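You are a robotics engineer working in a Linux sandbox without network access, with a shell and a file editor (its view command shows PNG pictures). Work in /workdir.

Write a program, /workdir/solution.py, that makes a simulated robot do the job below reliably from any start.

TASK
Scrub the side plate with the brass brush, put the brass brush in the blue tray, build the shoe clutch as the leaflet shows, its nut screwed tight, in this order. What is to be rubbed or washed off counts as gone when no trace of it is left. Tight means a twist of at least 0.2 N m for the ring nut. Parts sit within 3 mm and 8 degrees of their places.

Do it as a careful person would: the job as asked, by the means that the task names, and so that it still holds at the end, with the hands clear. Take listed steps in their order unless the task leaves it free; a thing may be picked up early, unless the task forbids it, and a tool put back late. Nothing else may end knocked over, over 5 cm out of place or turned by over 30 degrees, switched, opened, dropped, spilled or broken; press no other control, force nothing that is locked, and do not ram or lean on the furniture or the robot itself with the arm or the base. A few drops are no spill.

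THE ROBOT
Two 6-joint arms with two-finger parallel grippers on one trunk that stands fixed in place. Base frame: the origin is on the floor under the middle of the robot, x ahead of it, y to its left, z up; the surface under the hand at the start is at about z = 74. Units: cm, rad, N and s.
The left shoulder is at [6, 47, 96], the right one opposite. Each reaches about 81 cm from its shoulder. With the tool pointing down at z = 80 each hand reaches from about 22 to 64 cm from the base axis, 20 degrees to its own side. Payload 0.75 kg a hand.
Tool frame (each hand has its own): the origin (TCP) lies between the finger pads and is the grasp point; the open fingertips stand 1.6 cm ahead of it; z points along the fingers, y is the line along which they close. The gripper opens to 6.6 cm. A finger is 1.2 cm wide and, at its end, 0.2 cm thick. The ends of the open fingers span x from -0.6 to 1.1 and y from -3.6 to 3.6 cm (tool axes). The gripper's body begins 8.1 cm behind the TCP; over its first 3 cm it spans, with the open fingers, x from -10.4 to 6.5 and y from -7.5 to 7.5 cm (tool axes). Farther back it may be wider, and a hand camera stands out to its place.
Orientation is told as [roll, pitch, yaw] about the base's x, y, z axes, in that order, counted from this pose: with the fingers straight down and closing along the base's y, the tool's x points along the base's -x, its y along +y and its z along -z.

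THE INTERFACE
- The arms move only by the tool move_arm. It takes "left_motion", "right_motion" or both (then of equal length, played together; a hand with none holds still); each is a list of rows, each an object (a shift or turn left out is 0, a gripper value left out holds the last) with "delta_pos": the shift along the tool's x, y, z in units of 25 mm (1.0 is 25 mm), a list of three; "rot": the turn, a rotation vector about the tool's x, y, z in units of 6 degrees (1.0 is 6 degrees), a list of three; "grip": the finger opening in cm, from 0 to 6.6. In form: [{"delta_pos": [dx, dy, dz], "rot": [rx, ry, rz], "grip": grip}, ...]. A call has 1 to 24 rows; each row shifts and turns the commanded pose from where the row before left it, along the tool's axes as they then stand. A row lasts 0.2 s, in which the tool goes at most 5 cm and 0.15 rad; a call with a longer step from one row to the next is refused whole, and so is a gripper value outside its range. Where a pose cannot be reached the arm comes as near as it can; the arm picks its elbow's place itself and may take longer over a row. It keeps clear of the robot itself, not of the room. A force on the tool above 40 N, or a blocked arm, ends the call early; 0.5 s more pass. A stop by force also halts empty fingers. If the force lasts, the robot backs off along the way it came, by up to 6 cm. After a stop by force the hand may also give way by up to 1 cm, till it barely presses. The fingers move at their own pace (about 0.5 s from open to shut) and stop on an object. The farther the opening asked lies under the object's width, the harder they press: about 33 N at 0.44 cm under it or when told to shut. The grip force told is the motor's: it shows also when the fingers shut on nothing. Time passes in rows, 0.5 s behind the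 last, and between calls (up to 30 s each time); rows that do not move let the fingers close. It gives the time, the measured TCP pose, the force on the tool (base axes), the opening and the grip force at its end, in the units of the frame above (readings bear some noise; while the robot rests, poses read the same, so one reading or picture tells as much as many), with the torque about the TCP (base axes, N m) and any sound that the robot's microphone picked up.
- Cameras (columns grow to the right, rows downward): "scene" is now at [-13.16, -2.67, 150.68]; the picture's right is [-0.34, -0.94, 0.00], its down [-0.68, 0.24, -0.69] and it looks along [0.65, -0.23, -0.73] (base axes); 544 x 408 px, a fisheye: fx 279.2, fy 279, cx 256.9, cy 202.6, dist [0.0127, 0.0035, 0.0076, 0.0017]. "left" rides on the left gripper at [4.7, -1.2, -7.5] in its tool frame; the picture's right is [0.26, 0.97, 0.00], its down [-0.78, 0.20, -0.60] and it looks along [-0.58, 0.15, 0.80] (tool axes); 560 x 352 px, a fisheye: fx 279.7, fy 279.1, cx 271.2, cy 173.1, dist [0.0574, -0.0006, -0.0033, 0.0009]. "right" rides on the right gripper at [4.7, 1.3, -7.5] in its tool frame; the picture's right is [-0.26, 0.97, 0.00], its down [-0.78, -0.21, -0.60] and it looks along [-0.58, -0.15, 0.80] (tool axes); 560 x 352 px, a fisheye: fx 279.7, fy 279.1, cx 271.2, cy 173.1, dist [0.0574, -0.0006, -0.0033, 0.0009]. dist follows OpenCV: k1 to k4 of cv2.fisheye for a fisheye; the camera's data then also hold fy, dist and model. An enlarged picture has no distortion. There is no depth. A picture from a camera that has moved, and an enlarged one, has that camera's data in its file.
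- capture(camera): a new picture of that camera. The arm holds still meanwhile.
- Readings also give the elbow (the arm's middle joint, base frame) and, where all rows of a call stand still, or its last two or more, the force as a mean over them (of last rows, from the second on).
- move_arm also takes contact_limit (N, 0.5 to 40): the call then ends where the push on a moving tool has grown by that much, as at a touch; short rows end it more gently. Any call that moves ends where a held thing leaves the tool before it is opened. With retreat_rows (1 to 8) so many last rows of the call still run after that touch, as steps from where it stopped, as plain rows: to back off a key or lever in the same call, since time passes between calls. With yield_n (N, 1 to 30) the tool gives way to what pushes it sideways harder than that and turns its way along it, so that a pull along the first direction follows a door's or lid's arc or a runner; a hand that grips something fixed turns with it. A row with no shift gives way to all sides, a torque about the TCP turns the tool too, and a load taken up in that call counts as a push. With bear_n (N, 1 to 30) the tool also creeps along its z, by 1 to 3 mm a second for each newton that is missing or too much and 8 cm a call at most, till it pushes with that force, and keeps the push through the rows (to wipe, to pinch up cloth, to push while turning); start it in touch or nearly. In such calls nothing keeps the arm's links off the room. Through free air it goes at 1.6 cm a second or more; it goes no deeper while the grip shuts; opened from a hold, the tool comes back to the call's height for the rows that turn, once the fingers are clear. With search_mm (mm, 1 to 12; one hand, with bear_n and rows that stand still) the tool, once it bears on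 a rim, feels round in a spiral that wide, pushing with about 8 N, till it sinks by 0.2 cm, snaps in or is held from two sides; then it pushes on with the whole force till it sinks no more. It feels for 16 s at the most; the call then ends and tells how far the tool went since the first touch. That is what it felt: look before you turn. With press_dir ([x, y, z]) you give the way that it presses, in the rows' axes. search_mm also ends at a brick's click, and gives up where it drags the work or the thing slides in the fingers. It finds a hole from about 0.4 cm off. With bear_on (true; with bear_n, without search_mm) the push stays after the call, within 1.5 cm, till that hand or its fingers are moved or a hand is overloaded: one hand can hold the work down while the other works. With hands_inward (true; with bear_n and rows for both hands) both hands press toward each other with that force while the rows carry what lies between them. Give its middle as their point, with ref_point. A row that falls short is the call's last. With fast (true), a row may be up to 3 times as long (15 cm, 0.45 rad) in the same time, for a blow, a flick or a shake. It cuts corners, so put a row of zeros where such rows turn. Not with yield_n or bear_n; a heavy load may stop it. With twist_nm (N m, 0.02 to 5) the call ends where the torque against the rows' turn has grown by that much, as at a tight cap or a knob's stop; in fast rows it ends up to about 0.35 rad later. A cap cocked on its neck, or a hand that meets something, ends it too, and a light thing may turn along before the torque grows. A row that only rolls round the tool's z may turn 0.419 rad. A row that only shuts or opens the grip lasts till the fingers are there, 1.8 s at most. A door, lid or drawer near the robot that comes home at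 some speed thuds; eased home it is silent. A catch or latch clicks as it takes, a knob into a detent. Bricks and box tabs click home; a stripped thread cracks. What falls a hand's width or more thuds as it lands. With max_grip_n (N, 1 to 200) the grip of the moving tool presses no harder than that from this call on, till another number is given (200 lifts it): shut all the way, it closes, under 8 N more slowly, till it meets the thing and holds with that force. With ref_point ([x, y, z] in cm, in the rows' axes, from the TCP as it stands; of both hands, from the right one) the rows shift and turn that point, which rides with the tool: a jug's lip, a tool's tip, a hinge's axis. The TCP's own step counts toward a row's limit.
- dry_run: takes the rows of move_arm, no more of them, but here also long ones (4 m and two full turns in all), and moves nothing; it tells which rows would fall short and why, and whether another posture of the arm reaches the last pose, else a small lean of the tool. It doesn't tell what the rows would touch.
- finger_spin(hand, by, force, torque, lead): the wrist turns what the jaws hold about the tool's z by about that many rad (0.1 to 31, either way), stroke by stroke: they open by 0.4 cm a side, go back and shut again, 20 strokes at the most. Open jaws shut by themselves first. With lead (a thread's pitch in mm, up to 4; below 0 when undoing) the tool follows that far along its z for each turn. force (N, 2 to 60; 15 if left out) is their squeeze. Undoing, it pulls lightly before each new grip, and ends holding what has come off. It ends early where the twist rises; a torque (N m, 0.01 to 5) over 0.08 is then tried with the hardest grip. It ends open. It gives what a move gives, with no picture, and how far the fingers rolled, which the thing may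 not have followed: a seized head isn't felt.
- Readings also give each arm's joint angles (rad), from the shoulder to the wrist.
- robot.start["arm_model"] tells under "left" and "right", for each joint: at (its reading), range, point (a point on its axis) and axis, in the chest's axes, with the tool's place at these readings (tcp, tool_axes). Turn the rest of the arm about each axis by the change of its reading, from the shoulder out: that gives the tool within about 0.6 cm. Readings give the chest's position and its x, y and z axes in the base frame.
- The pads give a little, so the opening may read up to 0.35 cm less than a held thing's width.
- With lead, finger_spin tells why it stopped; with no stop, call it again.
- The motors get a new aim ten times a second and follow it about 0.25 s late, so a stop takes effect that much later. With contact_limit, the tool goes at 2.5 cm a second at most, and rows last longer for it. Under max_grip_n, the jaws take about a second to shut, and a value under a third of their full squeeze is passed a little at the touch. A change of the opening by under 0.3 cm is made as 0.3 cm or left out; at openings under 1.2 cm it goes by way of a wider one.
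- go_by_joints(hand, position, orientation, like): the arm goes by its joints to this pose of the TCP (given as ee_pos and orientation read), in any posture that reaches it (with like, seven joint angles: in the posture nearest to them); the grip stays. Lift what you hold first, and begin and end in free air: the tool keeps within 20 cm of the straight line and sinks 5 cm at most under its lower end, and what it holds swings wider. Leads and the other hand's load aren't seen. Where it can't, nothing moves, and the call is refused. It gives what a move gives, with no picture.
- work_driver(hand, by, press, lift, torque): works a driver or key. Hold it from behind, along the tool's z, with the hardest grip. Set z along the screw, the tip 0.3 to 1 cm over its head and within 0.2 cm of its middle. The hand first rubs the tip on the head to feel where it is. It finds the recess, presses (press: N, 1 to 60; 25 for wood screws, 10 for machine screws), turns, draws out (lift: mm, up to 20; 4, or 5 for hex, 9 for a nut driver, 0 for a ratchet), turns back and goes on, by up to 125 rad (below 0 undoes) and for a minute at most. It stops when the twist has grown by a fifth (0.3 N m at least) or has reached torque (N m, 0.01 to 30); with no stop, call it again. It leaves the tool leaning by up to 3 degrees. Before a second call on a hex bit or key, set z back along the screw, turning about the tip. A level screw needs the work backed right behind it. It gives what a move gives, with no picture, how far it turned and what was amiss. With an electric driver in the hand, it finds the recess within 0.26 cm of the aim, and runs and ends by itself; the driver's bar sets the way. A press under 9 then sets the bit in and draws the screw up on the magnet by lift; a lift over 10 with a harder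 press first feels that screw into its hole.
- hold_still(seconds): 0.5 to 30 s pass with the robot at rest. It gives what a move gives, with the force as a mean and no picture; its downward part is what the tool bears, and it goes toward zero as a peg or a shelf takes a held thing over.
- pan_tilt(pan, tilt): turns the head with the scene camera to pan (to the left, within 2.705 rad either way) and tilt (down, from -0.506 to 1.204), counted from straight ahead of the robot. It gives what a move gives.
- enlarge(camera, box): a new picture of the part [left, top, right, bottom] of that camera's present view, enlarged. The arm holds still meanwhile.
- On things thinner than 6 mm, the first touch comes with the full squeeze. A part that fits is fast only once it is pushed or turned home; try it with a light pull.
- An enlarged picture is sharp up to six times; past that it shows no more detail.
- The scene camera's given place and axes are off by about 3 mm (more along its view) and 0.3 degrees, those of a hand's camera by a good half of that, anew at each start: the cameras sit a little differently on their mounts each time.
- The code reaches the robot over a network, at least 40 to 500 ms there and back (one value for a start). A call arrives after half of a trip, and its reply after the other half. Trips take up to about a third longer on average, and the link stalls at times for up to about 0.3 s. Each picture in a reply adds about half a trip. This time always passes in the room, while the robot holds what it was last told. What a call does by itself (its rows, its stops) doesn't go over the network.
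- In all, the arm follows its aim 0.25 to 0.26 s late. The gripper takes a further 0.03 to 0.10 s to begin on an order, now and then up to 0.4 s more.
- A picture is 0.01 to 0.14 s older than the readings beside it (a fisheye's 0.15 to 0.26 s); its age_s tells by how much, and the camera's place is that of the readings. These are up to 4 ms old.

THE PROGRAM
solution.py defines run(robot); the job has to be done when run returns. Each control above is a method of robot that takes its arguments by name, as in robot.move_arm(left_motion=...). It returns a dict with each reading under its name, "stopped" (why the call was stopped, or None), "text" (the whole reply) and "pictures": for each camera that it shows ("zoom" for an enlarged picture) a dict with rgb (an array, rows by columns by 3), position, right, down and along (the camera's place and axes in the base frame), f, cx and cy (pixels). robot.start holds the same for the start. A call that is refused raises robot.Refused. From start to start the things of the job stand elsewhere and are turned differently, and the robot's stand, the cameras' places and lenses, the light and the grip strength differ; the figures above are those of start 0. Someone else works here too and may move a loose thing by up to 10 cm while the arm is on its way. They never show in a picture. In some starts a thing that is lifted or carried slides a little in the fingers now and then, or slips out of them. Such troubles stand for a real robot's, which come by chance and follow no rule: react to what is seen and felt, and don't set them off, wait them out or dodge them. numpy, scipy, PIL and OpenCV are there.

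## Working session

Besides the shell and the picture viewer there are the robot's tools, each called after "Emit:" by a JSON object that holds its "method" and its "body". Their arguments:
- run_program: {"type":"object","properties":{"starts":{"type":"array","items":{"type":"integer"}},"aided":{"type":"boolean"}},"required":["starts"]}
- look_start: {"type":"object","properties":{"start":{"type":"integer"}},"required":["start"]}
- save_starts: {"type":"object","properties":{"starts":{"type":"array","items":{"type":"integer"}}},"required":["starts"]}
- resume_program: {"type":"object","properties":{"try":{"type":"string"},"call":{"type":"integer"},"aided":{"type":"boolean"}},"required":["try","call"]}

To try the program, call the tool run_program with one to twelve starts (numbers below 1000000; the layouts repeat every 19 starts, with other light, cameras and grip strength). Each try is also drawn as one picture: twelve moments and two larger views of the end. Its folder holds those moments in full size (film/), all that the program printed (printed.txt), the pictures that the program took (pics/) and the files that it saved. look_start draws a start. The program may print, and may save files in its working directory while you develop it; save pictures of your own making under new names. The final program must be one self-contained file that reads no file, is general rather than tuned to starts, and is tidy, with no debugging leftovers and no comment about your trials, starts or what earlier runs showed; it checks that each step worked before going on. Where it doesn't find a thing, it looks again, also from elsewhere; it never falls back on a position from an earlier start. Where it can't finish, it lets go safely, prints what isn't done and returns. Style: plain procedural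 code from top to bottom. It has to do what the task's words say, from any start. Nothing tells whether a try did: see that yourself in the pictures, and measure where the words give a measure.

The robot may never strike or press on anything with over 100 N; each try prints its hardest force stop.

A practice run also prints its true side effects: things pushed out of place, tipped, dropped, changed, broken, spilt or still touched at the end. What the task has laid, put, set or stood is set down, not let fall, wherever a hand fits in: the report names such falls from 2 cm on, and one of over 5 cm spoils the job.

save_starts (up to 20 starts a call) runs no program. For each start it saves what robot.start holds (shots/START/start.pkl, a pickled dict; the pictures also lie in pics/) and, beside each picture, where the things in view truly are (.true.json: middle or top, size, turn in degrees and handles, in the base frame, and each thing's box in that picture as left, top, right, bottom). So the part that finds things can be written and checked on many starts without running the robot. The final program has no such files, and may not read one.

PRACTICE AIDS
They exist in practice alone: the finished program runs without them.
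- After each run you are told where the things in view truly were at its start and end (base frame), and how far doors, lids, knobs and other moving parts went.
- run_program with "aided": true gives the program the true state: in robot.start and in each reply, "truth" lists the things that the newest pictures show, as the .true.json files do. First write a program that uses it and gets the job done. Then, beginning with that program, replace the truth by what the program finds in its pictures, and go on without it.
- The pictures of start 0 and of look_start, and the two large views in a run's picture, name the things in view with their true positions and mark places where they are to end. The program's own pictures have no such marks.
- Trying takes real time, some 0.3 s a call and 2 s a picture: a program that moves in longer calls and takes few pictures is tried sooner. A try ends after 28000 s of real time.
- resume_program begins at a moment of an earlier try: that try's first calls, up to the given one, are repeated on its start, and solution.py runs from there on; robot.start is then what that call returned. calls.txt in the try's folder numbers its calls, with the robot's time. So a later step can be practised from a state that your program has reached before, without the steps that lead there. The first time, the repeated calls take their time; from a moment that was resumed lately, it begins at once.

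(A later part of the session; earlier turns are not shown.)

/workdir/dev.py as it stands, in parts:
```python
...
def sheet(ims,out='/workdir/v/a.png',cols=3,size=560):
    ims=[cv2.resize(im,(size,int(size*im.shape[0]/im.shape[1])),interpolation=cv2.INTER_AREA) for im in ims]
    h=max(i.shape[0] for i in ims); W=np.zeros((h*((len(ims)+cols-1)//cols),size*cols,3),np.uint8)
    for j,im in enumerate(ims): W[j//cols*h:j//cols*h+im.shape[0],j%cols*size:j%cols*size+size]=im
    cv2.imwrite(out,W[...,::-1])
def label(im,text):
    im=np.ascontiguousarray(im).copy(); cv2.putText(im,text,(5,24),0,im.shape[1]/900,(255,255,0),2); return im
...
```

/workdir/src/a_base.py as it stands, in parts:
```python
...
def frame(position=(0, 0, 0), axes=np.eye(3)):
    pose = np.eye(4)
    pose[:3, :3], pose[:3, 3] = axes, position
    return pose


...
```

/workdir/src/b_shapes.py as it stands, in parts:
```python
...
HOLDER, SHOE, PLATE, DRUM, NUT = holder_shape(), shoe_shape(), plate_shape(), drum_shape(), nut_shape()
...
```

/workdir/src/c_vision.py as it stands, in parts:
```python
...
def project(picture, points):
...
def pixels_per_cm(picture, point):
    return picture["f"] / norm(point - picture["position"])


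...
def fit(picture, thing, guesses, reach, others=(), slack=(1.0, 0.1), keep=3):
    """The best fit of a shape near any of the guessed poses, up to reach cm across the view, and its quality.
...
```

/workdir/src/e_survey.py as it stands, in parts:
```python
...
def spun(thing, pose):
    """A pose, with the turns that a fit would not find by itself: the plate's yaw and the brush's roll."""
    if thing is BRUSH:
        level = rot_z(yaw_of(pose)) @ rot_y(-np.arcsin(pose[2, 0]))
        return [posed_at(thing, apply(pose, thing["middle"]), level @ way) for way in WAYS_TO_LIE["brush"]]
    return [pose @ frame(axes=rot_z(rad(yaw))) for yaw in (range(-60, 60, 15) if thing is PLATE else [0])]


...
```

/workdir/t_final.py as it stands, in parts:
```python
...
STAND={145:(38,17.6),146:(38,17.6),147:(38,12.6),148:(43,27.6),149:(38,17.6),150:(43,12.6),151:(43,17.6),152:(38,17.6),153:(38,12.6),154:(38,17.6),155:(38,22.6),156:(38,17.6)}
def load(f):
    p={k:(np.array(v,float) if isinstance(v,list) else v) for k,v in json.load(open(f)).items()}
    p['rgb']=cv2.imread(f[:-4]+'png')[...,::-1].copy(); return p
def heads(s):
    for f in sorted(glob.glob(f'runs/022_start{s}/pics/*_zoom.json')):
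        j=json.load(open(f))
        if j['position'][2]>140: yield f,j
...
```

```bash
cd /workdir; cat runs/022_start145/pics/006_zoom.json; echo; cat runs/022_start145/pics/005_scene.json; echo; sed -n 1790,1960p solution.py
```

```text
{"position": [-13.16, 0.22, 149.99], "right": [0.0287, -0.9996, 0.0], "down": [-0.7843, -0.0225, -0.62], "along": [0.6197, 0.0178, -0.7846], "f": 527.5, "cx": 260.3, "cy": 261.9, "age_s": 0.248}
{"position": [-13.16, 0.22, 149.99], "right": [0.0287, -0.9996, 0.0], "down": [-0.7843, -0.0225, -0.62], "along": [0.6197, 0.0178, -0.7846], "f": 279.2, "cx": 256.9, "cy": 202.6, "fy": 279.0, "dist": [0.0127, 0.0035, 0.0076, 0.0017], "model": "fisheye", "age_s": 0.231}
    aim_camera(robot, hand, point, rad(5), 36)
    view = (lambda place, radius: hand_picture(robot, hand, place, radius)), []
    overview = view[0](point, 40)
    with contextlib.suppress(Failed):
        correct_hand(hand, pose_of("holder") @ inverse(see_thing(overview, hand, "holder", 3.5)) @ tool_pose(hand))
        overview = seen_from(overview, tool_pose(hand) @ arms[hand]["mount"])
    return view, overview


def search_for(robot, name):
    """If the survey has missed a thing, look again: on the holder, where it was last, and from the hands."""
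    if not missing([name]):
        return
    view = head_view(robot)
    find_on_holder(view, name)
    centres = [middle_of("holder") + UP] + ([apply(last_seen[name], LOOSE[name]["middle"])] if name in last_seen else [])
    for centre in centres:
        if missing([name]) and name != "brush":
            centre[2] = BOARD_Z + (1 if norm((centre - middle_of("holder"))[:2]) > 5 else 6.7 if "drum" in built else 5)
            find_at(view, [name], [centre] + [centre + polar(3.5, a) for a in range(0, 360, 60)])
    for (x, y), hand in itertools.product(((9, 0), (9, 20), (-8, 12)), HANDS):
        if missing([name]):
            side = np.sign(SHOULDERS[hand][1])
            find_loose(*look_from_hand(robot, hand, apply(pose_of("board"), [x, side * y, 1])))
    if missing([name]):
        last_seen.pop(name, None)
        raise Failed(f"the {name} is nowhere to be seen")


def fetch(robot, name, goals, grasps, rise, hands=HANDS):
    """Get a thing into a hand that can bring it to one of the goals. Gives that hand and goal."""
    for _ in range(4):
        merit, hand, grasp, pose, is_goal = plan_move(name, goals, grasps, rise, hands)
        if merit < -0.1 and world[name][0]["name"] in GRASPS_FOR_PASSING:
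            other_merit, moves, goal = plan_hand_over(name, goals, grasps, rise, hands)
            if other_merit > max(merit, -0.7):
                hand = hand_over(robot, name, *moves)
                if goal is not None:
                    return hand, goal
                set_aside(robot, hand)
                continue
        if merit < -1:
            raise Failed(f"no hand can take the {name} where it is to go")
        take(robot, hand, name, grasp)
        if is_goal:
            arms[hand]["tried"].append(pose @ grasp["pose"])
            return hand, pose
        put_down(robot, hand, pose)
    raise Failed(f"the {name} was set down and taken again to no avail")


# ---------------------------------------------------------------- scrubbing

SECTORS = np.arange(30, 390, 60)
scrubbing = dict(owed=np.full(len(SECTORS), 2), radii=[4.0, 3.9, 3.5, 4.2, 3.7, 4.0, 3.4], rust_tint=None)
done, doubts = set(), []


def brush_on_plate(azimuth, yaw, rise, side=0.0):
    """The bristles on the plate's ring at an azimuth; with the same yaw, the handle lies across the centre."""
    axes = rot_z(rad(yaw))
    point = pose_of("plate")[:3, 3] + polar(scrubbing["radii"][0], azimuth, 0.2 + rise) + polar(side, azimuth + 90)
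    return frame(point - axes @ BRISTLES, axes)


def plate_face(robot):
    """Points of the plate's face as the head sees them, with their tint (red against blue) and brightness in %."""
    picture = zoom(robot, "scene", head["lens"], middle_of("plate"), 7)
    pose, quality = fit(picture, PLATE, spun(PLATE, pose_of("plate")), 1.5, (), (0.5, 0.5, 0.1, 0.02, 0.02, 0.1))
    if quality < CLEAR_ENOUGH["plate"] or lean_of(pose) > rad(5):
        raise Failed("the plate does not lie as it did")
    world["plate"] = (PLATE, pose)
    grid = np.array(list(itertools.product(np.arange(-4.6, 4.7, 0.1), np.arange(-4.6, 4.7, 0.1), [0.2])))
    from_holes = norm(grid[:, None, :2] - np.array(HOLES["plate"])[:, :2], axis=2).min(1)
    points = apply(pose, grid[(np.abs(norm(grid, axis=1) - 3.35) < 1.15) & (from_holes > 0.8)])
    logs = 100 * np.log(cv2.GaussianBlur(picture["rgb"].astype(np.float32), (0, 0), 2.5) + 1)
    colours = sample(logs, project(picture, points)[None])[0]
    return points - pose[:3, 3], colours[:, 0] - colours[:, 2], colours.mean(1)


def rusty_sectors(robot):
    """Which sectors of the plate show rust: browner than bare steel, or darker than their surroundings."""
    points, tint, brightness = plate_face(robot)
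    x, y = points[:, :2].T
    terms, keep = np.c_[np.ones(len(x)), x, y, x * x, x * y, y * y], np.ones(len(x), bool)
    for _ in range(4):
        shade = brightness - terms @ np.linalg.lstsq(terms[keep], brightness[keep], rcond=None)[0]
        keep = shade > -2
    rusty = (tint > min(scrubbing["rust_tint"] - 15, np.percentile(tint, 10) + 3)) | (shade < -4)
    off = np.abs(wrap(np.degrees(np.arctan2(y, x))[rusty] - SECTORS[:, None], 360))
    return (off < 36).sum(1) >= 15


def scrub_sector(robot, hand, azimuth, yaw):
    """Feel for the plate with the bristles and rub to and fro along its ring."""
    def tool(rise, side=0.0):
        return brush_on_plate(azimuth, yaw, rise, side) @ inverse(arms[hand]["in_hand"])

    move(robot, hand, by_joints(hand, tool_pose(hand), tool(1.2)))
    look_at(robot, hand, "plate", 0.8)
    touch = feel_down(robot, hand, tool(0))
    check_load(hand)
    rubbed = follow(robot, hand, [tool(touch - 0.4, side) for side in 2.4 * np.sin(np.pi / 3 * np.arange(1, 25))])
    check_load(hand)
    go(robot, hand, raised_by(tool_pose(hand), 1.5))
    return rubbed


def scrub_plate(robot):
    """Scrub sector by sector, round after round, till each has had a further pass after it looked clean."""
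    for name in ("plate", "brush"):
        search_for(robot, name)
    if lean_of(pose_of("plate")) > rad(5):
        return put_down(robot, *fetch(robot, "plate", free_spots("plate"), FLAT_PLATE_GRASPS, 3.0))
    if scrubbing["rust_tint"] is None:
        scrubbing["rust_tint"] = np.median(plate_face(robot)[1])
    goals = [brush_on_plate(a, a, 0.5) for a in range(0, 360, 30)]
    hand, _ = fetch(robot, "brush", goals, SCRUBBING_GRASP, 3.0, [min(HANDS, key=lambda h: norm(SHOULDERS[h] - middle_of("plate")))])
    owed, radii = scrubbing["owed"], scrubbing["radii"]

    def tool(azimuth, yaw, rise):
        return brush_on_plate(azimuth, yaw, rise) @ inverse(arms[hand]["in_hand"])

    neutral = min(range(0, 360, 3), key=lambda a: abs(joints_for(hand, as_read(hand, tool(a, a, 0)))[5]))
    angles = wrap(SECTORS - neutral, 360)
    while owed.any() and len(radii) > 1:
        for count, k in enumerate([k for k in np.argsort(angles) if owed[k]]):
            azimuth, yaw = neutral + angles[k], neutral + np.clip(angles[k], -158, 158)
            if not count:
                travel(robot, hand, tool(azimuth, yaw, 3.0))
                look_at(robot, hand, "plate", 2.5)
            owed[k] -= scrub_sector(robot, hand, azimuth, yaw)
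        travel(robot, hand, shifted(tool(neutral, neutral, 5.0), [-4, 16 * np.sign(SHOULDERS[hand][1]), 0]))
        owed[rusty_sectors(robot)] = 2
        radii.pop(0)
    if owed.any():
        doubts.append("the side plate may still show a trace of rust")
    done.add("scrubbing")


def brush_is_in_tray():
    """Whether the brush was laid in the tray and has not been seen elsewhere since."""
    if "brush laid" not in done or "brush" not in world:
        return "brush laid" in done
    x, y, z = apply(inverse(pose_of("tray")) @ pose_of("brush"), [(-8.5, 0, 1.7), (8.5, 0, 1.7)]).T
    return not hand_with("brush") and np.abs(x).max() < 10.05 and np.abs(y).max() < 3.3 and z.max() < 3.6


def stow_brush(robot):
    """Lay the brush in the tray; if it has come to lie on one end of the rim before, more toward the other end.

    The fingers hide the tray's ends from the hand camera, so it tells nothing along the tray."""
    search_for(robot, "brush")
    along = pose_of("tray")[:3, 0]
    overhang = np.clip((middle_of("brush") - middle_of("tray")) @ along, -0.6, 0.6) * ("brush laid" in done)
    goals = [pose_of("tray") @ frame((-overhang, 0, 0.45), rot_z(rad(a)) @ rot_y(rad(-3))) for a in (0, 180)]
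    hand = hand_with("brush")
    if hand:
        goal = max(goals, key=lambda goal: joint_room(hand, goal @ inverse(arms[hand]["in_hand"])))
    else:
        hand, goal = fetch(robot, "brush", goals, GRASPS["brush"], 4.0)
    travel(robot, hand, load_to(hand, raised_by(goal, 4)))
    before = middle_of("brush")
    look_at(robot, hand, "tray", 2.0)
    correct_hand(hand, shifted(tool_pose(hand), (before - middle_of("brush")) @ along * along))
    put_down(robot, hand, goal)
    done.add("brush laid")


# ---------------------------------------------------------------- building the clutch
```

```bash
cd /workdir; head -60 runs/022_start145/calls.txt | cut -c1-200; cat dev.py
```

```text
1 2.8 s move_arm
2 6.2 s move_arm
3 7.8 s pan_tilt
4 8.3 s capture
5 9.0 s enlarge
6 9.8 s enlarge
7 10.8 s enlarge
8 11.6 s enlarge
9 12.5 s enlarge
10 15.4 s enlarge
11 16.2 s enlarge
12 18.1 s enlarge
13 25.3 s move_arm
14 25.8 s enlarge
15 28.1 s move_arm
16 28.6 s enlarge
17 30.6 s move_arm
18 31.1 s enlarge
19 32.7 s move_arm
20 33.2 s enlarge
21 35.1 s move_arm
22 37.5 s move_arm
23 38.0 s enlarge
24 43.0 s move_arm
25 47.4 s move_arm
26 47.9 s enlarge
27 51.8 s move_arm
28 52.3 s enlarge
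29 54.6 s move_arm
30 55.1 s enlarge
31 57.1 s move_arm
32 57.6 s enlarge
33 59.5 s move_arm
34 60.0 s enlarge
35 61.9 s move_arm
36 63.2 s move_arm
37 65.0 s move_arm
38 70.7 s move_arm
39 71.2 s enlarge
40 75.8 s move_arm
41 79.7 s move_arm
42 80.2 s enlarge
43 82.4 s move_arm
44 82.9 s enlarge
45 85.0 s move_arm
46 88.6 s move_arm
47 92.0 s move_arm
48 93.6 s move_arm
49 96.4 s move_arm
50 96.9 s enlarge
51 99.2 s move_arm
52 102.8 s move_arm
53 106.2 s move_arm
54 107.8 s move_arm
55 110.8 s move_arm
56 111.4 s enlarge
57 113.7 s move_arm
58 117.3 s move_arm
59 120.7 s move_arm
60 122.3 s move_arm
import glob,pickle,sys,time
for f in sorted(glob.glob('/workdir/'+__import__('os').environ.get('SRC','src')+'/[a-y]_*.py')): exec(compile(open(f).read(),f,'exec'))
def overlay(pic,items,k=1.5,others=()):
    im=cv2.resize(np.ascontiguousarray(pic['rgb']),None,fx=k,fy=k,interpolation=cv2.INTER_CUBIC)
    for j,(thing,pose) in enumerate(items):
        E=visible_edges(pic,thing,pose,[x for i,x in enumerate(items) if i!=j]+list(others))
        for u in project(pic,apply(pose,E[:,:3])): cv2.circle(im,(int((u[0]+.5)*k*8-4),int((u[1]+.5)*k*8-4)),8,[(0,255,0),(255,255,0),(0,255,255),(255,0,255)][j%4],-1,cv2.LINE_AA,3)
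    return im
def sheet(ims,out='/workdir/v/a.png',cols=3,size=560):
    ims=[cv2.resize(im,(size,int(size*im.shape[0]/im.shape[1])),interpolation=cv2.INTER_AREA) for im in ims]
    h=max(i.shape[0] for i in ims); W=np.zeros((h*((len(ims)+cols-1)//cols),size*cols,3),np.uint8)
    for j,im in enumerate(ims): W[j//cols*h:j//cols*h+im.shape[0],j%cols*size:j%cols*size+size]=im
    cv2.imwrite(out,W[...,::-1])
def label(im,text):
    im=np.ascontiguousarray(im).copy(); cv2.putText(im,text,(5,24),0,im.shape[1]/900,(255,255,0),2); return im
def rpose(r,h): return frame(r[h+'_ee_pos'],Rotation.from_euler('xyz',r[h+'_orientation']).as_matrix()@TOOL_DOWN)
np.set_printoptions(precision=2,suppress=True,linewidth=160)
def looks(run):
    L={}; f=open(f'/workdir/runs/{run}/looks.pkl','rb')
    while True:
        try: r=pickle.load(f)
        except EOFError: break
        if 'pic' in r:
            r['pic']['rgb']=cv2.imdecode(r['pic']['jpg'],1); r['fits']=[]; r['pic'].update({'mask':r['pic']['mask']>0} if 'mask' in r['pic'] else {}); L[r['n']]=r
        elif r['fit'] in L: L[r['fit']]['fits'].append((r['name'],camera_pose(L[r['fit']]['pic'])@r['pose'],r['q']))
    return L
SH=dict(holder=HOLDER,shoe=SHOE,plate=PLATE,drum=DRUM,nut=NUT,brush=BRUSH,tray=TRAY,board=BOARD,surroundings=surroundings_shape(frame((47.8,0,BOARD_Z))))
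def show(run,ns,cols=3,size=560,fits=True):
    L=looks(run); ims=[]
    for n in ns:
        r=L[n]; best={}
        for nm,p,q in r['fits']:
            if q>=best.get(nm,(0,0))[1]: best[nm]=(p,q)
        ims.append(label(overlay(r['pic'],[(SH[nm],p) for nm,(p,q) in best.items()] if fits else []),f"{n} "+" ".join(f"{nm} {q:.2f}" for nm,(p,q) in best.items())))
    sheet(ims,cols=cols,size=size)
```

```bash
cd /workdir; cat > t_final2.py <<'E'
from t_final import *
for s,(x,y) in STAND.items():
    P=np.array([x,y,76.7]); row=[]
    for f,j in heads(s):
        d=P-np.array(j['position']); z=d@np.array(j['along'])
        u=j['cx']+j['f']*(d@np.array(j['right']))/z; v=j['cy']+j['f']*(d@np.array(j['down']))/z
        row.append(f"{f.split('/')[-1][:3]}:f{j['f']:.0f}({u:.0f},{v:.0f})")
    print(s,' '.join(row))
E
python3 t_final2.py | cut -c1-900; python3 -c "
import cv2;print(cv2.imread('runs/022_start145/pics/006_zoom.png').shape)"
```

```text
145 006:f528(167,291) 007:f1640(10,506) 008:f1539(391,504) 009:f1594(295,278) 010:f1647(-95,286) 011:f1594(-273,546) 013:f1557(-350,168) 014:f1594(295,278) 103:f1594(295,278) 153:f1594(295,278) 166:f528(167,291) 167:f1642(10,500) 168:f1539(391,504) 169:f1627(-224,402) 170:f1543(-430,366) 172:f1557(-350,168) 173:f1594(295,278) 174:f1592(-272,558) 210:f528(167,291) 211:f1642(10,500) 212:f1539(391,504) 213:f1543(-430,366) 214:f1557(-350,168) 215:f1594(295,278) 216:f1592(-272,558) 270:f528(167,291) 271:f1642(10,500) 272:f1539(391,504) 273:f1557(-350,168) 274:f1594(295,278) 275:f1592(-272,558) 342:f528(167,291) 343:f1642(10,500) 344:f1539(391,504) 345:f1594(295,278) 346:f1592(-272,558) 378:f528(167,291) 379:f1642(10,500) 380:f1539(391,504) 381:f1592(-272,558) 382:f1520(421,186) 426:f528(167,291) 427:f1645(9,476) 428:f1539(391,504) 429:f1520(421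,186) 452:f528(167,291) 453:f1645(9,470) 454:f153
146 006:f527(165,290) 007:f1640(7,503) 008:f1541(394,501) 009:f1594(297,275) 010:f1636(26,210) 011:f1582(-307,530) 012:f1575(-306,166) 014:f1596(291,275) 084:f1592(298,269) 134:f1594(291,269) 148:f527(165,290) 149:f1640(7,503) 150:f1541(394,501) 151:f1484(-443,142) 152:f1575(-306,166) 153:f1594(291,269) 154:f1580(-307,535) 183:f527(165,290) 184:f1640(7,503) 185:f1541(394,501) 186:f1484(-443,142) 187:f1575(-306,166) 188:f1594(291,269) 189:f1580(-307,535) 219:f527(165,290) 220:f1640(7,503) 221:f1541(394,501) 222:f1484(-443,142) 223:f1616(-202,203) 224:f1594(291,269) 225:f1580(-307,535) 252:f527(165,290) 253:f1640(7,503) 254:f1541(394,501) 255:f1484(-443,142) 256:f1594(291,269) 257:f1580(-307,535) 306:f527(165,290) 307:f1640(7,503) 308:f1541(394,501) 309:f1594(291,269) 310:f1580(-307,535) 325:f527(165,290) 326:f1640(7,503) 327:f1541(394,501) 328:f1603(290,318) 329:f1580(-307,535) 365:f527(1
147 006:f525(195,291) 007:f1640(10,508) 008:f1580(396,509) 009:f1622(292,279) 010:f1620(-127,249) 011:f1551(-284,530) 012:f1504(-341,163) 013:f1622(286,279) 097:f1622(286,279) 147:f1622(286,279) 162:f525(195,291) 163:f1640(10,508) 164:f1580(396,509) 165:f1603(-219,401) 166:f1506(-341,169) 167:f1622(286,279) 203:f525(195,291) 204:f1640(10,508) 205:f1580(396,509) 206:f1506(-341,169) 207:f1622(286,279) 208:f1549(-284,535) 259:f525(195,291) 260:f1640(10,508) 261:f1580(396,509) 262:f1484(-412,287) 263:f1622(286,279) 264:f1549(-284,535) 318:f525(195,291) 319:f1640(10,508) 320:f1580(396,509) 321:f1622(286,279) 322:f1549(-284,535) 358:f525(195,291) 359:f1640(10,508) 360:f1580(396,509) 361:f1549(-284,535) 362:f1594(320,145) 412:f525(195,291) 413:f1640(10,508) 414:f1580(396,509) 415:f1594(320,145) 451:f525(195,291) 452:f1640(10,508) 453:f1580(396,509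) 641:f525(195,291) 642:f1640(10,508) 643:f1580(
148 007:f527(112,267) 008:f1607(21,491) 009:f1448(378,480) 010:f1533(296,277) 011:f1642(-55,253) 012:f1612(-303,521) 014:f1612(-435,210) 015:f1529(302,277) 085:f1529(302,277) 135:f1529(302,277) 147:f527(112,267) 148:f1607(21,491) 149:f1448(378,480) 150:f1627(-374,351) 151:f1529(302,277) 152:f1607(-302,533) 205:f527(112,267) 206:f1607(21,491) 207:f1448(378,480) 208:f1627(-374,351) 209:f1529(302,277) 210:f1607(-302,533) 259:f527(112,267) 260:f1607(21,491) 261:f1448(378,480) 262:f1614(-436,216) 263:f1529(302,277) 264:f1607(-302,533) 315:f527(112,267) 316:f1607(21,491) 317:f1448(378,480) 318:f1529(302,277) 319:f1607(-302,533) 334:f527(112,267) 335:f1607(21,491) 336:f1448(378,480) 337:f1527(302,307) 338:f1607(-302,533) 353:f527(112,267) 354:f1607(21,491) 355:f1448(378,480) 356:f1539(284,295) 357:f1607(-302,533) 374:f527(112,267) 375:f1607(21,491) 376:f1448(378,480) 377:f1607(-302,533) 378:f15
149 007:f527(165,291) 008:f1640(0,499) 009:f1547(381,492) 010:f1594(291,264) 011:f1647(-32,255) 012:f1580(-313,525) 013:f1565(-361,246) 014:f1596(285,265) 103:f1596(285,265) 152:f1596(285,265) 166:f527(165,291) 167:f1640(0,499) 168:f1547(381,492) 169:f1565(-361,240) 170:f1625(28,139) 171:f1596(285,265) 172:f1578(-313,531) 209:f527(165,291) 210:f1640(0,499) 211:f1547(381,492) 212:f1565(-361,240) 213:f1596(285,265) 214:f1578(-313,531) 264:f527(165,291) 265:f1640(0,499) 266:f1547(381,492) 267:f1565(-361,240) 268:f1596(285,265) 269:f1578(-313,531) 328:f527(165,291) 329:f1640(1,499) 330:f1547(381,492) 331:f1596(285,265) 332:f1578(-313,531) 363:f527(165,291) 364:f1640(1,499) 365:f1547(381,492) 366:f1578(-313,531) 407:f527(165,291) 408:f1640(0,499) 409:f1547(381,492) 439:f527(165,291) 440:f1640(1,499) 441:f1547(381,492) 632:f527(165,291) 633:f1640(0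,499) 634:f1547(381,492)
150 006:f527(197,267) 007:f1629(22,494) 008:f1573(396,498) 009:f1627(296,281) 010:f1654(37,281) 011:f1541(-267,520) 012:f1502(-364,167) 013:f1612(-193,268) 014:f1627(290,281) 054:f527(197,267) 055:f1629(22,494) 056:f1573(396,498) 057:f1439(680,296) 058:f1498(-384,357) 059:f1609(-198,262) 060:f1502(-364,167) 061:f1627(290,281) 121:f527(197,267) 122:f1629(22,494) 123:f1573(396,504) 124:f1527(554,285) 125:f1498(-384,357) 126:f1609(-198,262) 127:f1502(-364,167) 128:f1627(290,281) 153:f527(197,267) 154:f1629(22,494) 155:f1578(390,499) 156:f1523(560,279) 157:f1498(-384,357) 158:f1609(-198,262) 159:f1502(-364,167) 160:f1627(296,281) 194:f527(197,267) 195:f1629(22,494) 196:f1575(390,504) 197:f1502(592,285) 198:f1498(-384,357) 199:f1609(-198,262) 200:f1502(-364,167) 201:f1627(308,281) 221:f527(197,267) 222:f1629(22,494) 223:f1575(390,504) 224:f1508(587,291) 225:f1498(-384,357) 226:f1609(-198,262)
151 006:f528(170,268) 007:f1631(16,495) 008:f1537(385,496) 009:f1607(291,282) 010:f1640(-108,190) 011:f1575(-287,523) 012:f1527(-432,239) 013:f1607(291,282) 098:f1607(291,282) 149:f1609(285,281) 163:f528(170,268) 164:f1631(16,495) 165:f1537(385,496) 166:f1627(-196,386) 167:f1535(-423,347) 168:f1607(291,282) 200:f528(170,268) 201:f1631(16,495) 202:f1537(385,496) 203:f1535(-423,347) 204:f1607(291,282) 205:f1573(-287,529) 236:f528(170,268) 237:f1631(16,495) 238:f1537(385,496) 239:f1525(-432,233) 240:f1607(291,282) 241:f1573(-287,529) 293:f528(170,268) 294:f1631(16,495) 295:f1537(385,496) 296:f1607(291,282) 297:f1573(-287,529) 326:f528(170,268) 327:f1631(16,495) 328:f1537(385,496) 329:f1573(-287,529) 375:f528(170,268) 376:f1631(16,495) 377:f1537(385,496) 383:f528(170,268) 384:f1631(16,495) 385:f1537(385,496) 413:f528(170,268) 414:f1631(16,495) 415:f1537(385,496) 650:f528(170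,268) 651:f1631(1
152 006:f527(165,289) 007:f1642(0,496) 008:f1547(382,495) 009:f1594(291,267) 010:f1620(-82,136) 011:f1535(-398,517) 013:f1612(-202,555) 014:f1555(-331,116) 015:f1573(-362,303) 016:f1596(285,268) 108:f1596(285,268) 159:f1596(285,268) 180:f1596(285,268) 191:f527(165,289) 192:f1642(0,496) 193:f1547(382,495) 194:f1573(-362,303) 196:f1555(-331,116) 197:f1614(-196,550) 198:f1596(285,268) 199:f1535(-393,529) 238:f527(165,289) 239:f1642(0,496) 240:f1547(382,495) 241:f1573(-362,303) 242:f1555(-331,116) 243:f1596(285,268) 244:f1531(-397,529) 306:f527(165,289) 307:f1642(0,496) 308:f1547(382,495) 309:f1555(-331,116) 310:f1596(285,268) 311:f1531(-397,529) 364:f527(165,289) 365:f1642(0,496) 366:f1547(382,495) 367:f1596(285,268) 368:f1535(-393,529) 406:f527(165,289) 407:f1642(0,496) 408:f1547(382,495) 409:f1535(-393,529) 410:f1629(131,220) 451:f527(165,289) 452:f1642(0,496) 453:f1547(382,495) 454:f1629
153 006:f525(196,291) 007:f1638(-9,498) 008:f1586(384,501) 009:f1625(274,271) 010:f1647(57,266) 011:f1466(-445,330) 012:f1622(-146,283) 013:f1584(-223,518) 015:f1415(-435,133) 016:f1625(274,265) 082:f1625(274,265) 132:f1625(274,271) 154:f1625(274,271) 167:f525(196,291) 168:f1638(-9,504) 169:f1586(384,507) 170:f1622(-146,277) 171:f1584(-223,513) 172:f1420(-431,133) 173:f1625(274,271) 174:f1466(-445,336) 201:f525(196,291) 202:f1638(-9,504) 203:f1586(384,501) 204:f1622(-146,277) 205:f1420(-431,133) 206:f1625(274,271) 208:f1462(-449,336) 244:f525(196,291) 245:f1638(-3,498) 246:f1586(384,501) 247:f1420(-431,133) 248:f1625(274,271) 249:f1462(-449,336) 263:f525(196,291) 264:f1638(-3,498) 265:f1586(384,507) 266:f1429(-434,162) 267:f1625(274,271) 268:f1462(-449,336) 274:f525(196,291) 275:f1638(-3,498) 276:f1586(384,507) 277:f1414(-434,128) 278:f1625(274,271) 279:f1462(-449,336)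 339:f525(196,291) 
154 006:f524(165,290) 007:f1640(6,507) 008:f1543(387,505) 009:f1594(296,273) 010:f1614(-100,117) 011:f1580(-308,533) 012:f1547(-418,332) 013:f1596(290,273) 102:f1596(290,273) 152:f1596(290,279) 166:f524(165,290) 167:f1640(6,507) 168:f1539(393,505) 169:f1573(-335,212) 170:f1627(-229,403) 171:f1596(290,279) 220:f524(165,290) 221:f1640(6,507) 222:f1539(393,505) 223:f1575(-330,212) 224:f1596(290,279) 225:f1578(-307,545) 264:f524(165,290) 265:f1640(6,507) 266:f1539(393,505) 267:f1547(-418,325) 268:f1596(290,279) 269:f1580(-308,539) 333:f524(165,290) 334:f1640(6,507) 335:f1543(387,505) 336:f1596(290,279) 338:f1578(-307,545) 387:f524(165,290) 388:f1640(6,507) 389:f1543(387,505) 390:f1580(-308,539) 430:f524(165,290) 431:f1640(6,507) 432:f1543(387,505) 459:f524(165,290) 460:f1640(6,507) 461:f1543(387,505) 622:f524(165,290) 623:f1640(6,507) 624:f1539(393,505)
155 006:f525(137,289) 007:f1636(1,495) 008:f1504(377,489) 009:f1555(292,265) 010:f1640(-25,256) 011:f1573(-424,514) 012:f1561(-465,265) 013:f1640(-239,391) 014:f1555(292,265) 077:f1555(292,265) 129:f1557(286,265) 156:f1557(292,271) 167:f525(137,289) 168:f1636(-6,495) 169:f1504(377,489) 170:f1559(-465,259) 171:f1640(-239,391) 172:f1557(292,271) 174:f1571(-423,520) 225:f525(137,289) 226:f1636(-6,495) 227:f1504(377,489) 228:f1559(-465,259) 229:f1557(292,271) 230:f1571(-423,520) 265:f525(137,289) 266:f1636(1,495) 267:f1502(377,494) 268:f1569(-389,121) 269:f1557(292,271) 270:f1571(-423,520) 328:f525(137,289) 329:f1636(1,495) 330:f1502(377,494) 331:f1557(292,271) 332:f1571(-423,520) 368:f525(137,289) 369:f1636(1,495) 370:f1502(377,494) 371:f1571(-423,520) 437:f525(137,289) 438:f1638(-0,483) 439:f1502(377,494) 471:f525(137,289) 472:f1638(-0,470) 473:f1502(377,494) 643:f525(137,289) 644:f1638(-0
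156 006:f524(166,290) 007:f1640(7,501) 008:f1539(394,505) 009:f1594(297,273) 010:f1551(-385,242) 011:f1580(-307,533) 013:f1633(-192,355) 014:f1594(297,273) 105:f1594(297,273) 155:f1594(297,273) 170:f524(166,290) 171:f1640(7,501) 172:f1539(394,505) 173:f1520(-394,128) 174:f1633(-199,355) 175:f1573(-379,351) 176:f1596(291,279) 177:f1580(-307,540) 222:f524(166,290) 223:f1640(7,508) 225:f1539(394,505) 226:f1520(-394,128) 227:f1573(-379,351) 228:f1596(291,273) 229:f1580(-307,540) 230:f1631(-53,172) 248:f524(166,290) 249:f1640(7,508) 250:f1539(394,505) 251:f1520(-394,128) 252:f1573(-373,382) 253:f1596(291,273) 254:f1631(-53,166) 310:f524(166,290) 311:f1640(7,501) 312:f1539(394,505) 313:f1520(-394,128) 314:f1596(291,273) 315:f1580(-307,540) 316:f1631(-53,166) 365:f524(166,290) 366:f1640(7,508) 367:f1539(394,505) 368:f1596(291,273) 369:f1580(-307,540) 370:f1631(-53,166) 404:f524(166,290) 405:f16
(544, 544, 3)
```

```bash
cd /workdir; rm -f v/a.png v/b.png; cat > t_final3.py <<'E'
from t_final import *
first,last=[],[]
for s,(x,y) in STAND.items():
    P=np.array([x,y,76.7]); found=[]
    for f,j in heads(s):
        d=P-np.array(j['position']); z=d@np.array(j['along'])
        u=j['cx']+j['f']*(d@np.array(j['right']))/z; v=j['cy']+j['f']*(d@np.array(j['down']))/z
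        if j['f']>1400 and abs(u-288)<25 and abs(v-275)<14:
            p=load(f); pose,q=fit(p,PLATE,spun(PLATE,frame(P)),1.5,(),(0.5,0.5,0.1,0.02,0.02,0.1))
            if q>0.45: found.append((f,p,pose,q))
    print(s,[(f.split('/')[-1][:3],round(q,2)) for f,p,pose,q in found],flush=True)
    if not found: continue
    for out,(f,p,pose,q) in ((first,found[0]),(last,found[-1])):
        c=project(p,pose[:3,3]).astype(int); h=int(5.4*pixels_per_cm(p,P)); im=p['rgb'][max(c[1]-h,0):c[1]+h,max(c[0]-h,0):c[0]+h]
        out.append(label(cv2.resize(im,(500,500),interpolation=cv2.INTER_CUBIC),f"{s} call {f.split('/')[-1][:3]}"))
sheet(last,cols=4,size=380); sheet(first,out='/workdir/v/b.png',cols=6,size=200)
E
timeout 550 python3 t_final3.py; ls -la v/a.png v/b.png
```

```text
145 [('009', 0.64), ('014', 0.64), ('103', 0.78), ('153', 0.8), ('173', 0.8), ('215', 0.8), ('274', 0.8), ('345', 0.8)]
146 [('009', 0.66), ('014', 0.68), ('084', 0.77), ('134', 0.78), ('153', 0.78), ('188', 0.78), ('224', 0.78), ('256', 0.78), ('309', 0.78)]
147 [('009', 0.64), ('013', 0.59), ('097', 0.79), ('147', 0.79), ('167', 0.79), ('207', 0.8), ('263', 0.8), ('321', 0.8)]
148 [('010', 0.65), ('015', 0.64), ('085', 0.77), ('135', 0.77), ('151', 0.77), ('209', 0.77), ('263', 0.77), ('318', 0.77)]
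149 [('010', 0.66), ('014', 0.62), ('103', 0.81), ('152', 0.81), ('171', 0.81), ('213', 0.81), ('268', 0.81), ('331', 0.81)]
150 [('009', 0.66), ('014', 0.67), ('061', 0.67), ('160', 0.73), ('228', 0.7), ('299', 0.73), ('342', 0.75), ('399', 0.77)]
151 [('009', 0.66), ('013', 0.63), ('098', 0.77), ('149', 0.76), ('168', 0.77), ('204', 0.77), ('240', 0.77), ('296', 0.77)]
152 [('009', 0.66), ('016', 0.67), ('108', 0.8), ('159', 0.81), ('180', 0.82), ('198', 0.81), ('243', 0.81), ('310', 0.81), ('367', 0.81)]
153 [('009', 0.63), ('016', 0.63), ('082', 0.79), ('132', 0.79), ('154', 0.8), ('173', 0.8), ('206', 0.8), ('248', 0.8), ('267', 0.8), ('278', 0.8), ('342', 0.8)]
154 [('009', 0.62), ('013', 0.63), ('102', 0.78), ('152', 0.79), ('171', 0.78), ('224', 0.78), ('268', 0.78), ('336', 0.78)]
155 [('009', 0.66), ('014', 0.66), ('077', 0.78), ('129', 0.78), ('156', 0.79), ('172', 0.79), ('229', 0.79), ('269', 0.79), ('331', 0.79)]
156 [('009', 0.61), ('014', 0.61), ('105', 0.79), ('155', 0.8), ('176', 0.8), ('228', 0.79), ('253', 0.79), ('314', 0.79), ('368', 0.8)]
-rw-r--r-- 1 agent agent 1684260 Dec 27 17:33 v/a.png
-rw-r--r-- 1 agent agent  620007 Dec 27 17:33 v/b.png
```

View /workdir/v/a.png

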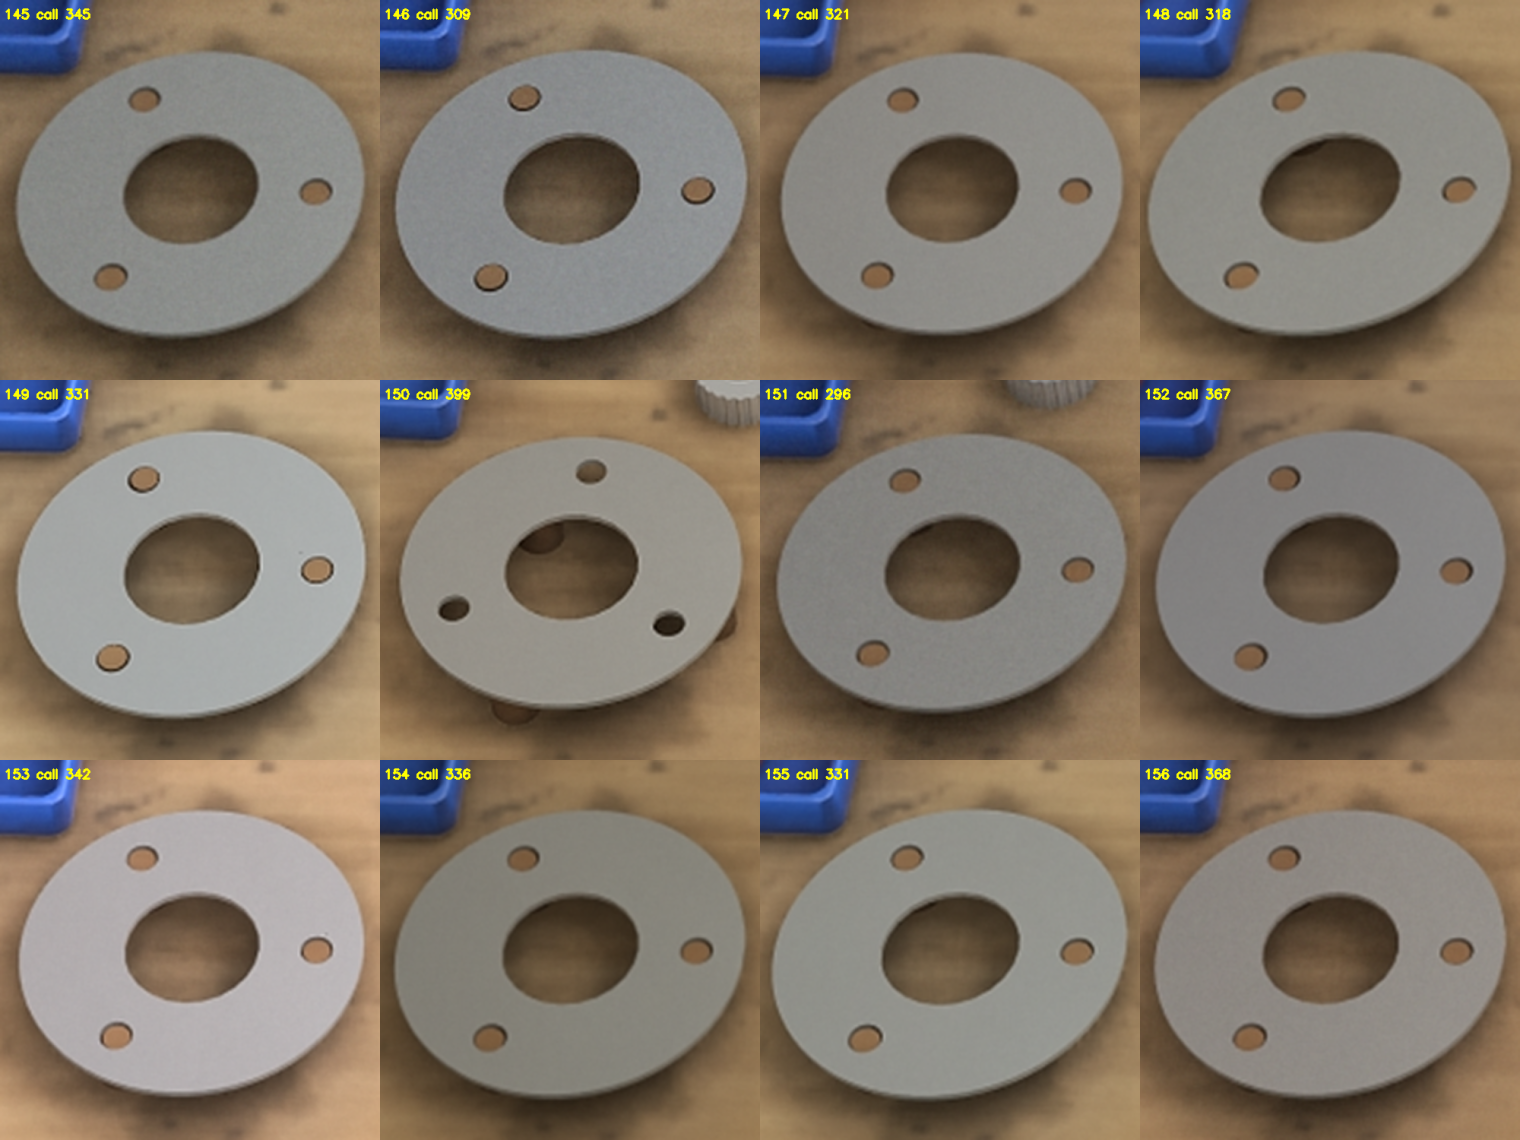

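View /workdir/v/b.png

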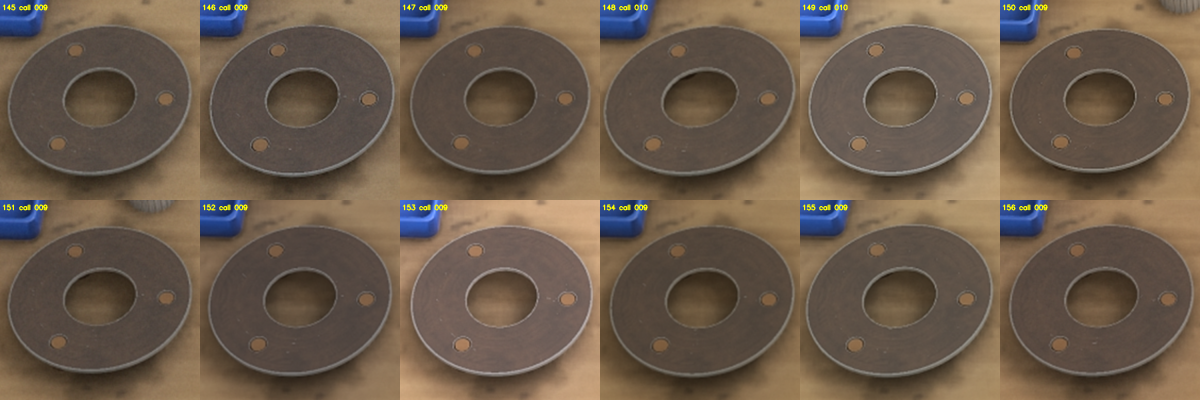

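```bash
cd /workdir; cat > t_final4.py <<'E'
from t_final import *
ims=[]
s=149; x,y=STAND[s]; P=np.array([x,y,76.7])
for n in ('010','103','152','171','213','268','331'):
    p=load(f'runs/022_start{s}/pics/{n}_zoom.json')
    pose,q=fit(p,PLATE,spun(PLATE,frame(P)),1.5,(),(0.5,0.5,0.1,0.02,0.02,0.1))
    c=project(p,pose[:3,3]).astype(int); h=int(5.4*pixels_per_cm(p,P))
    im=p['rgb'][c[1]-h//2:c[1]+h//2,c[0]:c[0]+h]
    ims.append(label(cv2.resize(im,(500,500),interpolation=cv2.INTER_CUBIC),f"{s} call {n}"))
sheet(ims,cols=4,size=380)
E
python3 t_final4.py; cat runs/022_start150/printed.txt; tail -1 runs/022_start150/calls.txt
```

```text
Trouble: the brush has slipped out of the left hand
Trouble: the plate is not where it was seen
Trouble: the plate is not where it was seen
Trouble: the plate is not where it was seen
Trouble: the plate is not where it was seen
The job is done.
899 1167.8 s enlarge
```

View /workdir/v/a.png

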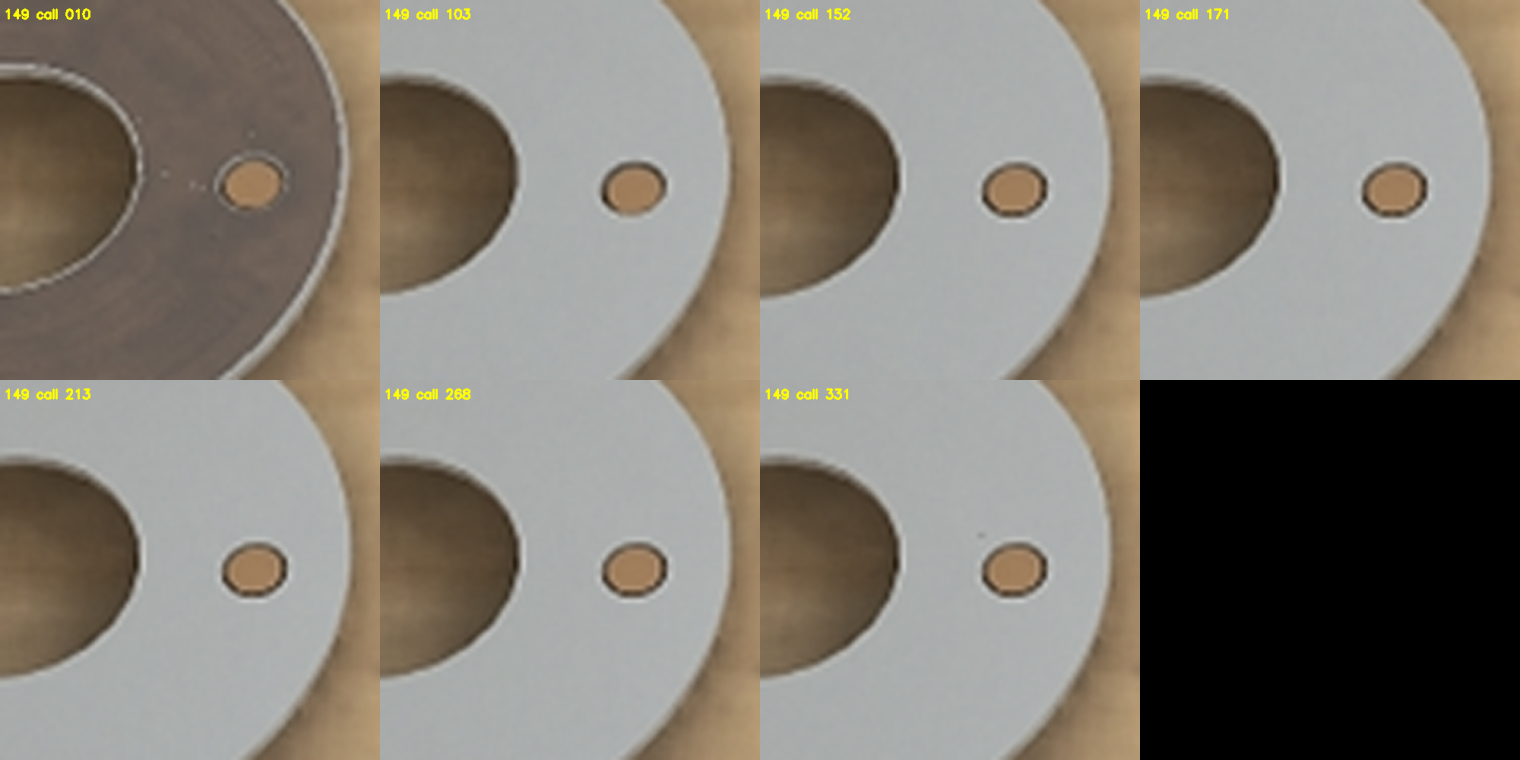

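View /workdir/runs/022_start150/film.png

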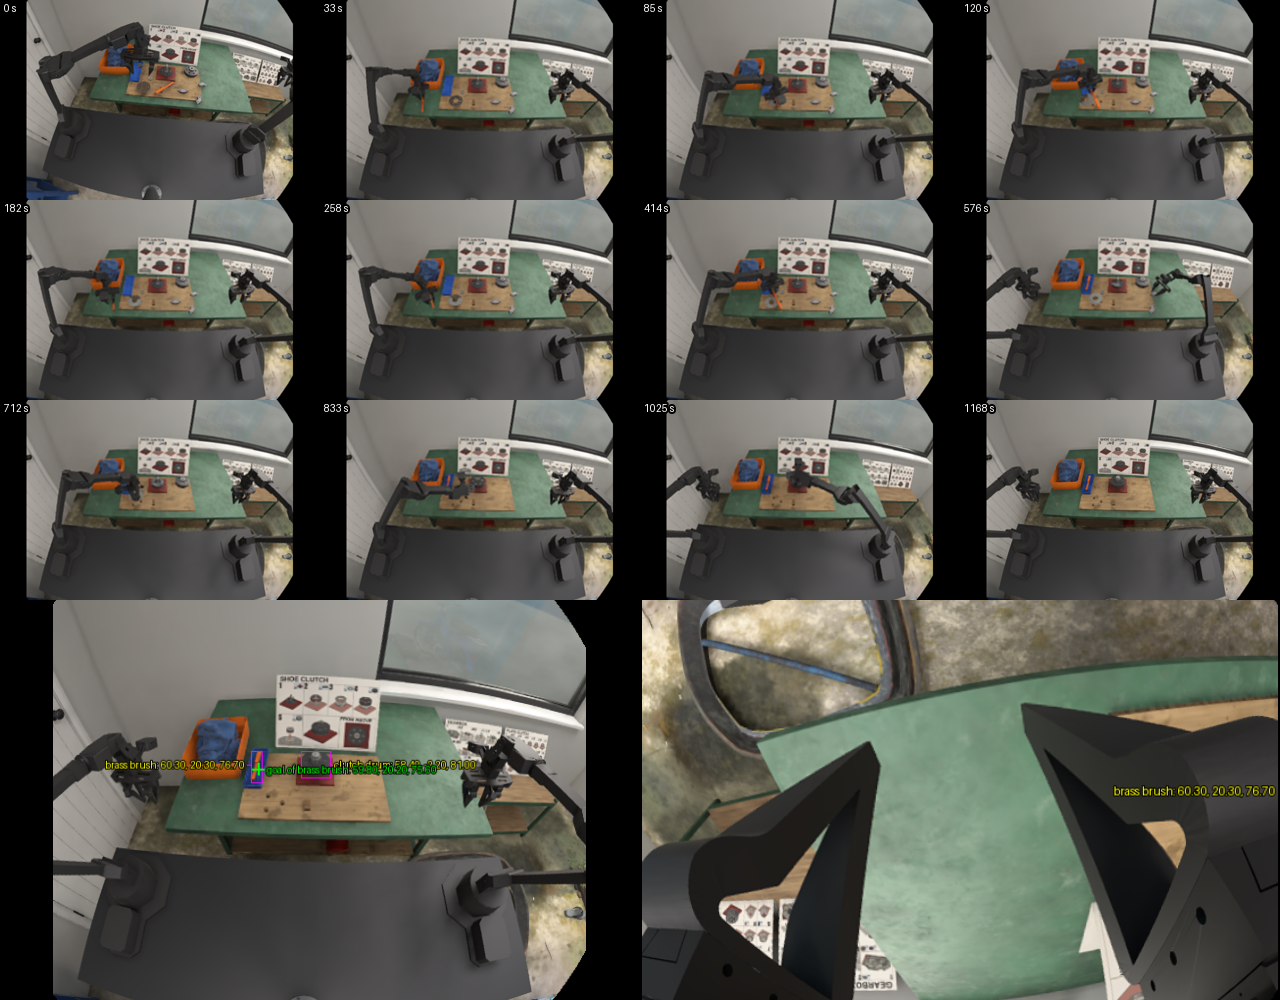

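```bash
cd /workdir; python3 -c "import ast;ast.parse(open('solution.py').read());print('parses')"; for s in $(seq 145 156); do cmp -s solution.py runs/022_start$s/solution.py && echo -n "$s same: " || echo -n "$s DIFFERS: "; tr '\n' '|' < runs/022_start$s/printed.txt; echo; done; grep -n -E "open\(|pickle|truth|imwrite" solution.py
```

```text
parses
145 same: The job is done.|
146 same: Trouble: the shoe 2 is not where it was seen|Trouble: the plate has slipped out of the left hand|The job is done.|
147 same: Not sure: the nut is down on the drum, but the twist was not felt to grow enough.|The job is done.|
148 same: Trouble: the plate has slipped out of the left hand|Trouble: the fingers do not get around the plate|Trouble: the plate has slipped out of the left hand|The job is done.|
149 same: The job is done.|
150 same: Trouble: the brush has slipped out of the left hand|Trouble: the plate is not where it was seen|Trouble: the plate is not where it was seen|Trouble: the plate is not where it was seen|Trouble: the plate is not where it was seen|The job is done.|
151 same: Trouble: the nut is not where it was seen|The job is done.|
152 same: The job is done.|
153 same: Trouble: the shoe 3 has slipped out of the right hand|Trouble: the right arm did not get through: out of reach|Trouble: the nut is not where it was seen|Trouble: the nut is not where it was seen|The job is done.|
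154 same: The job is done.|
155 same: The job is done.|
156 same: Trouble: the shoe 3 has slipped out of the right hand|Trouble: the nut has slipped out of the left hand|The job is done.|
```

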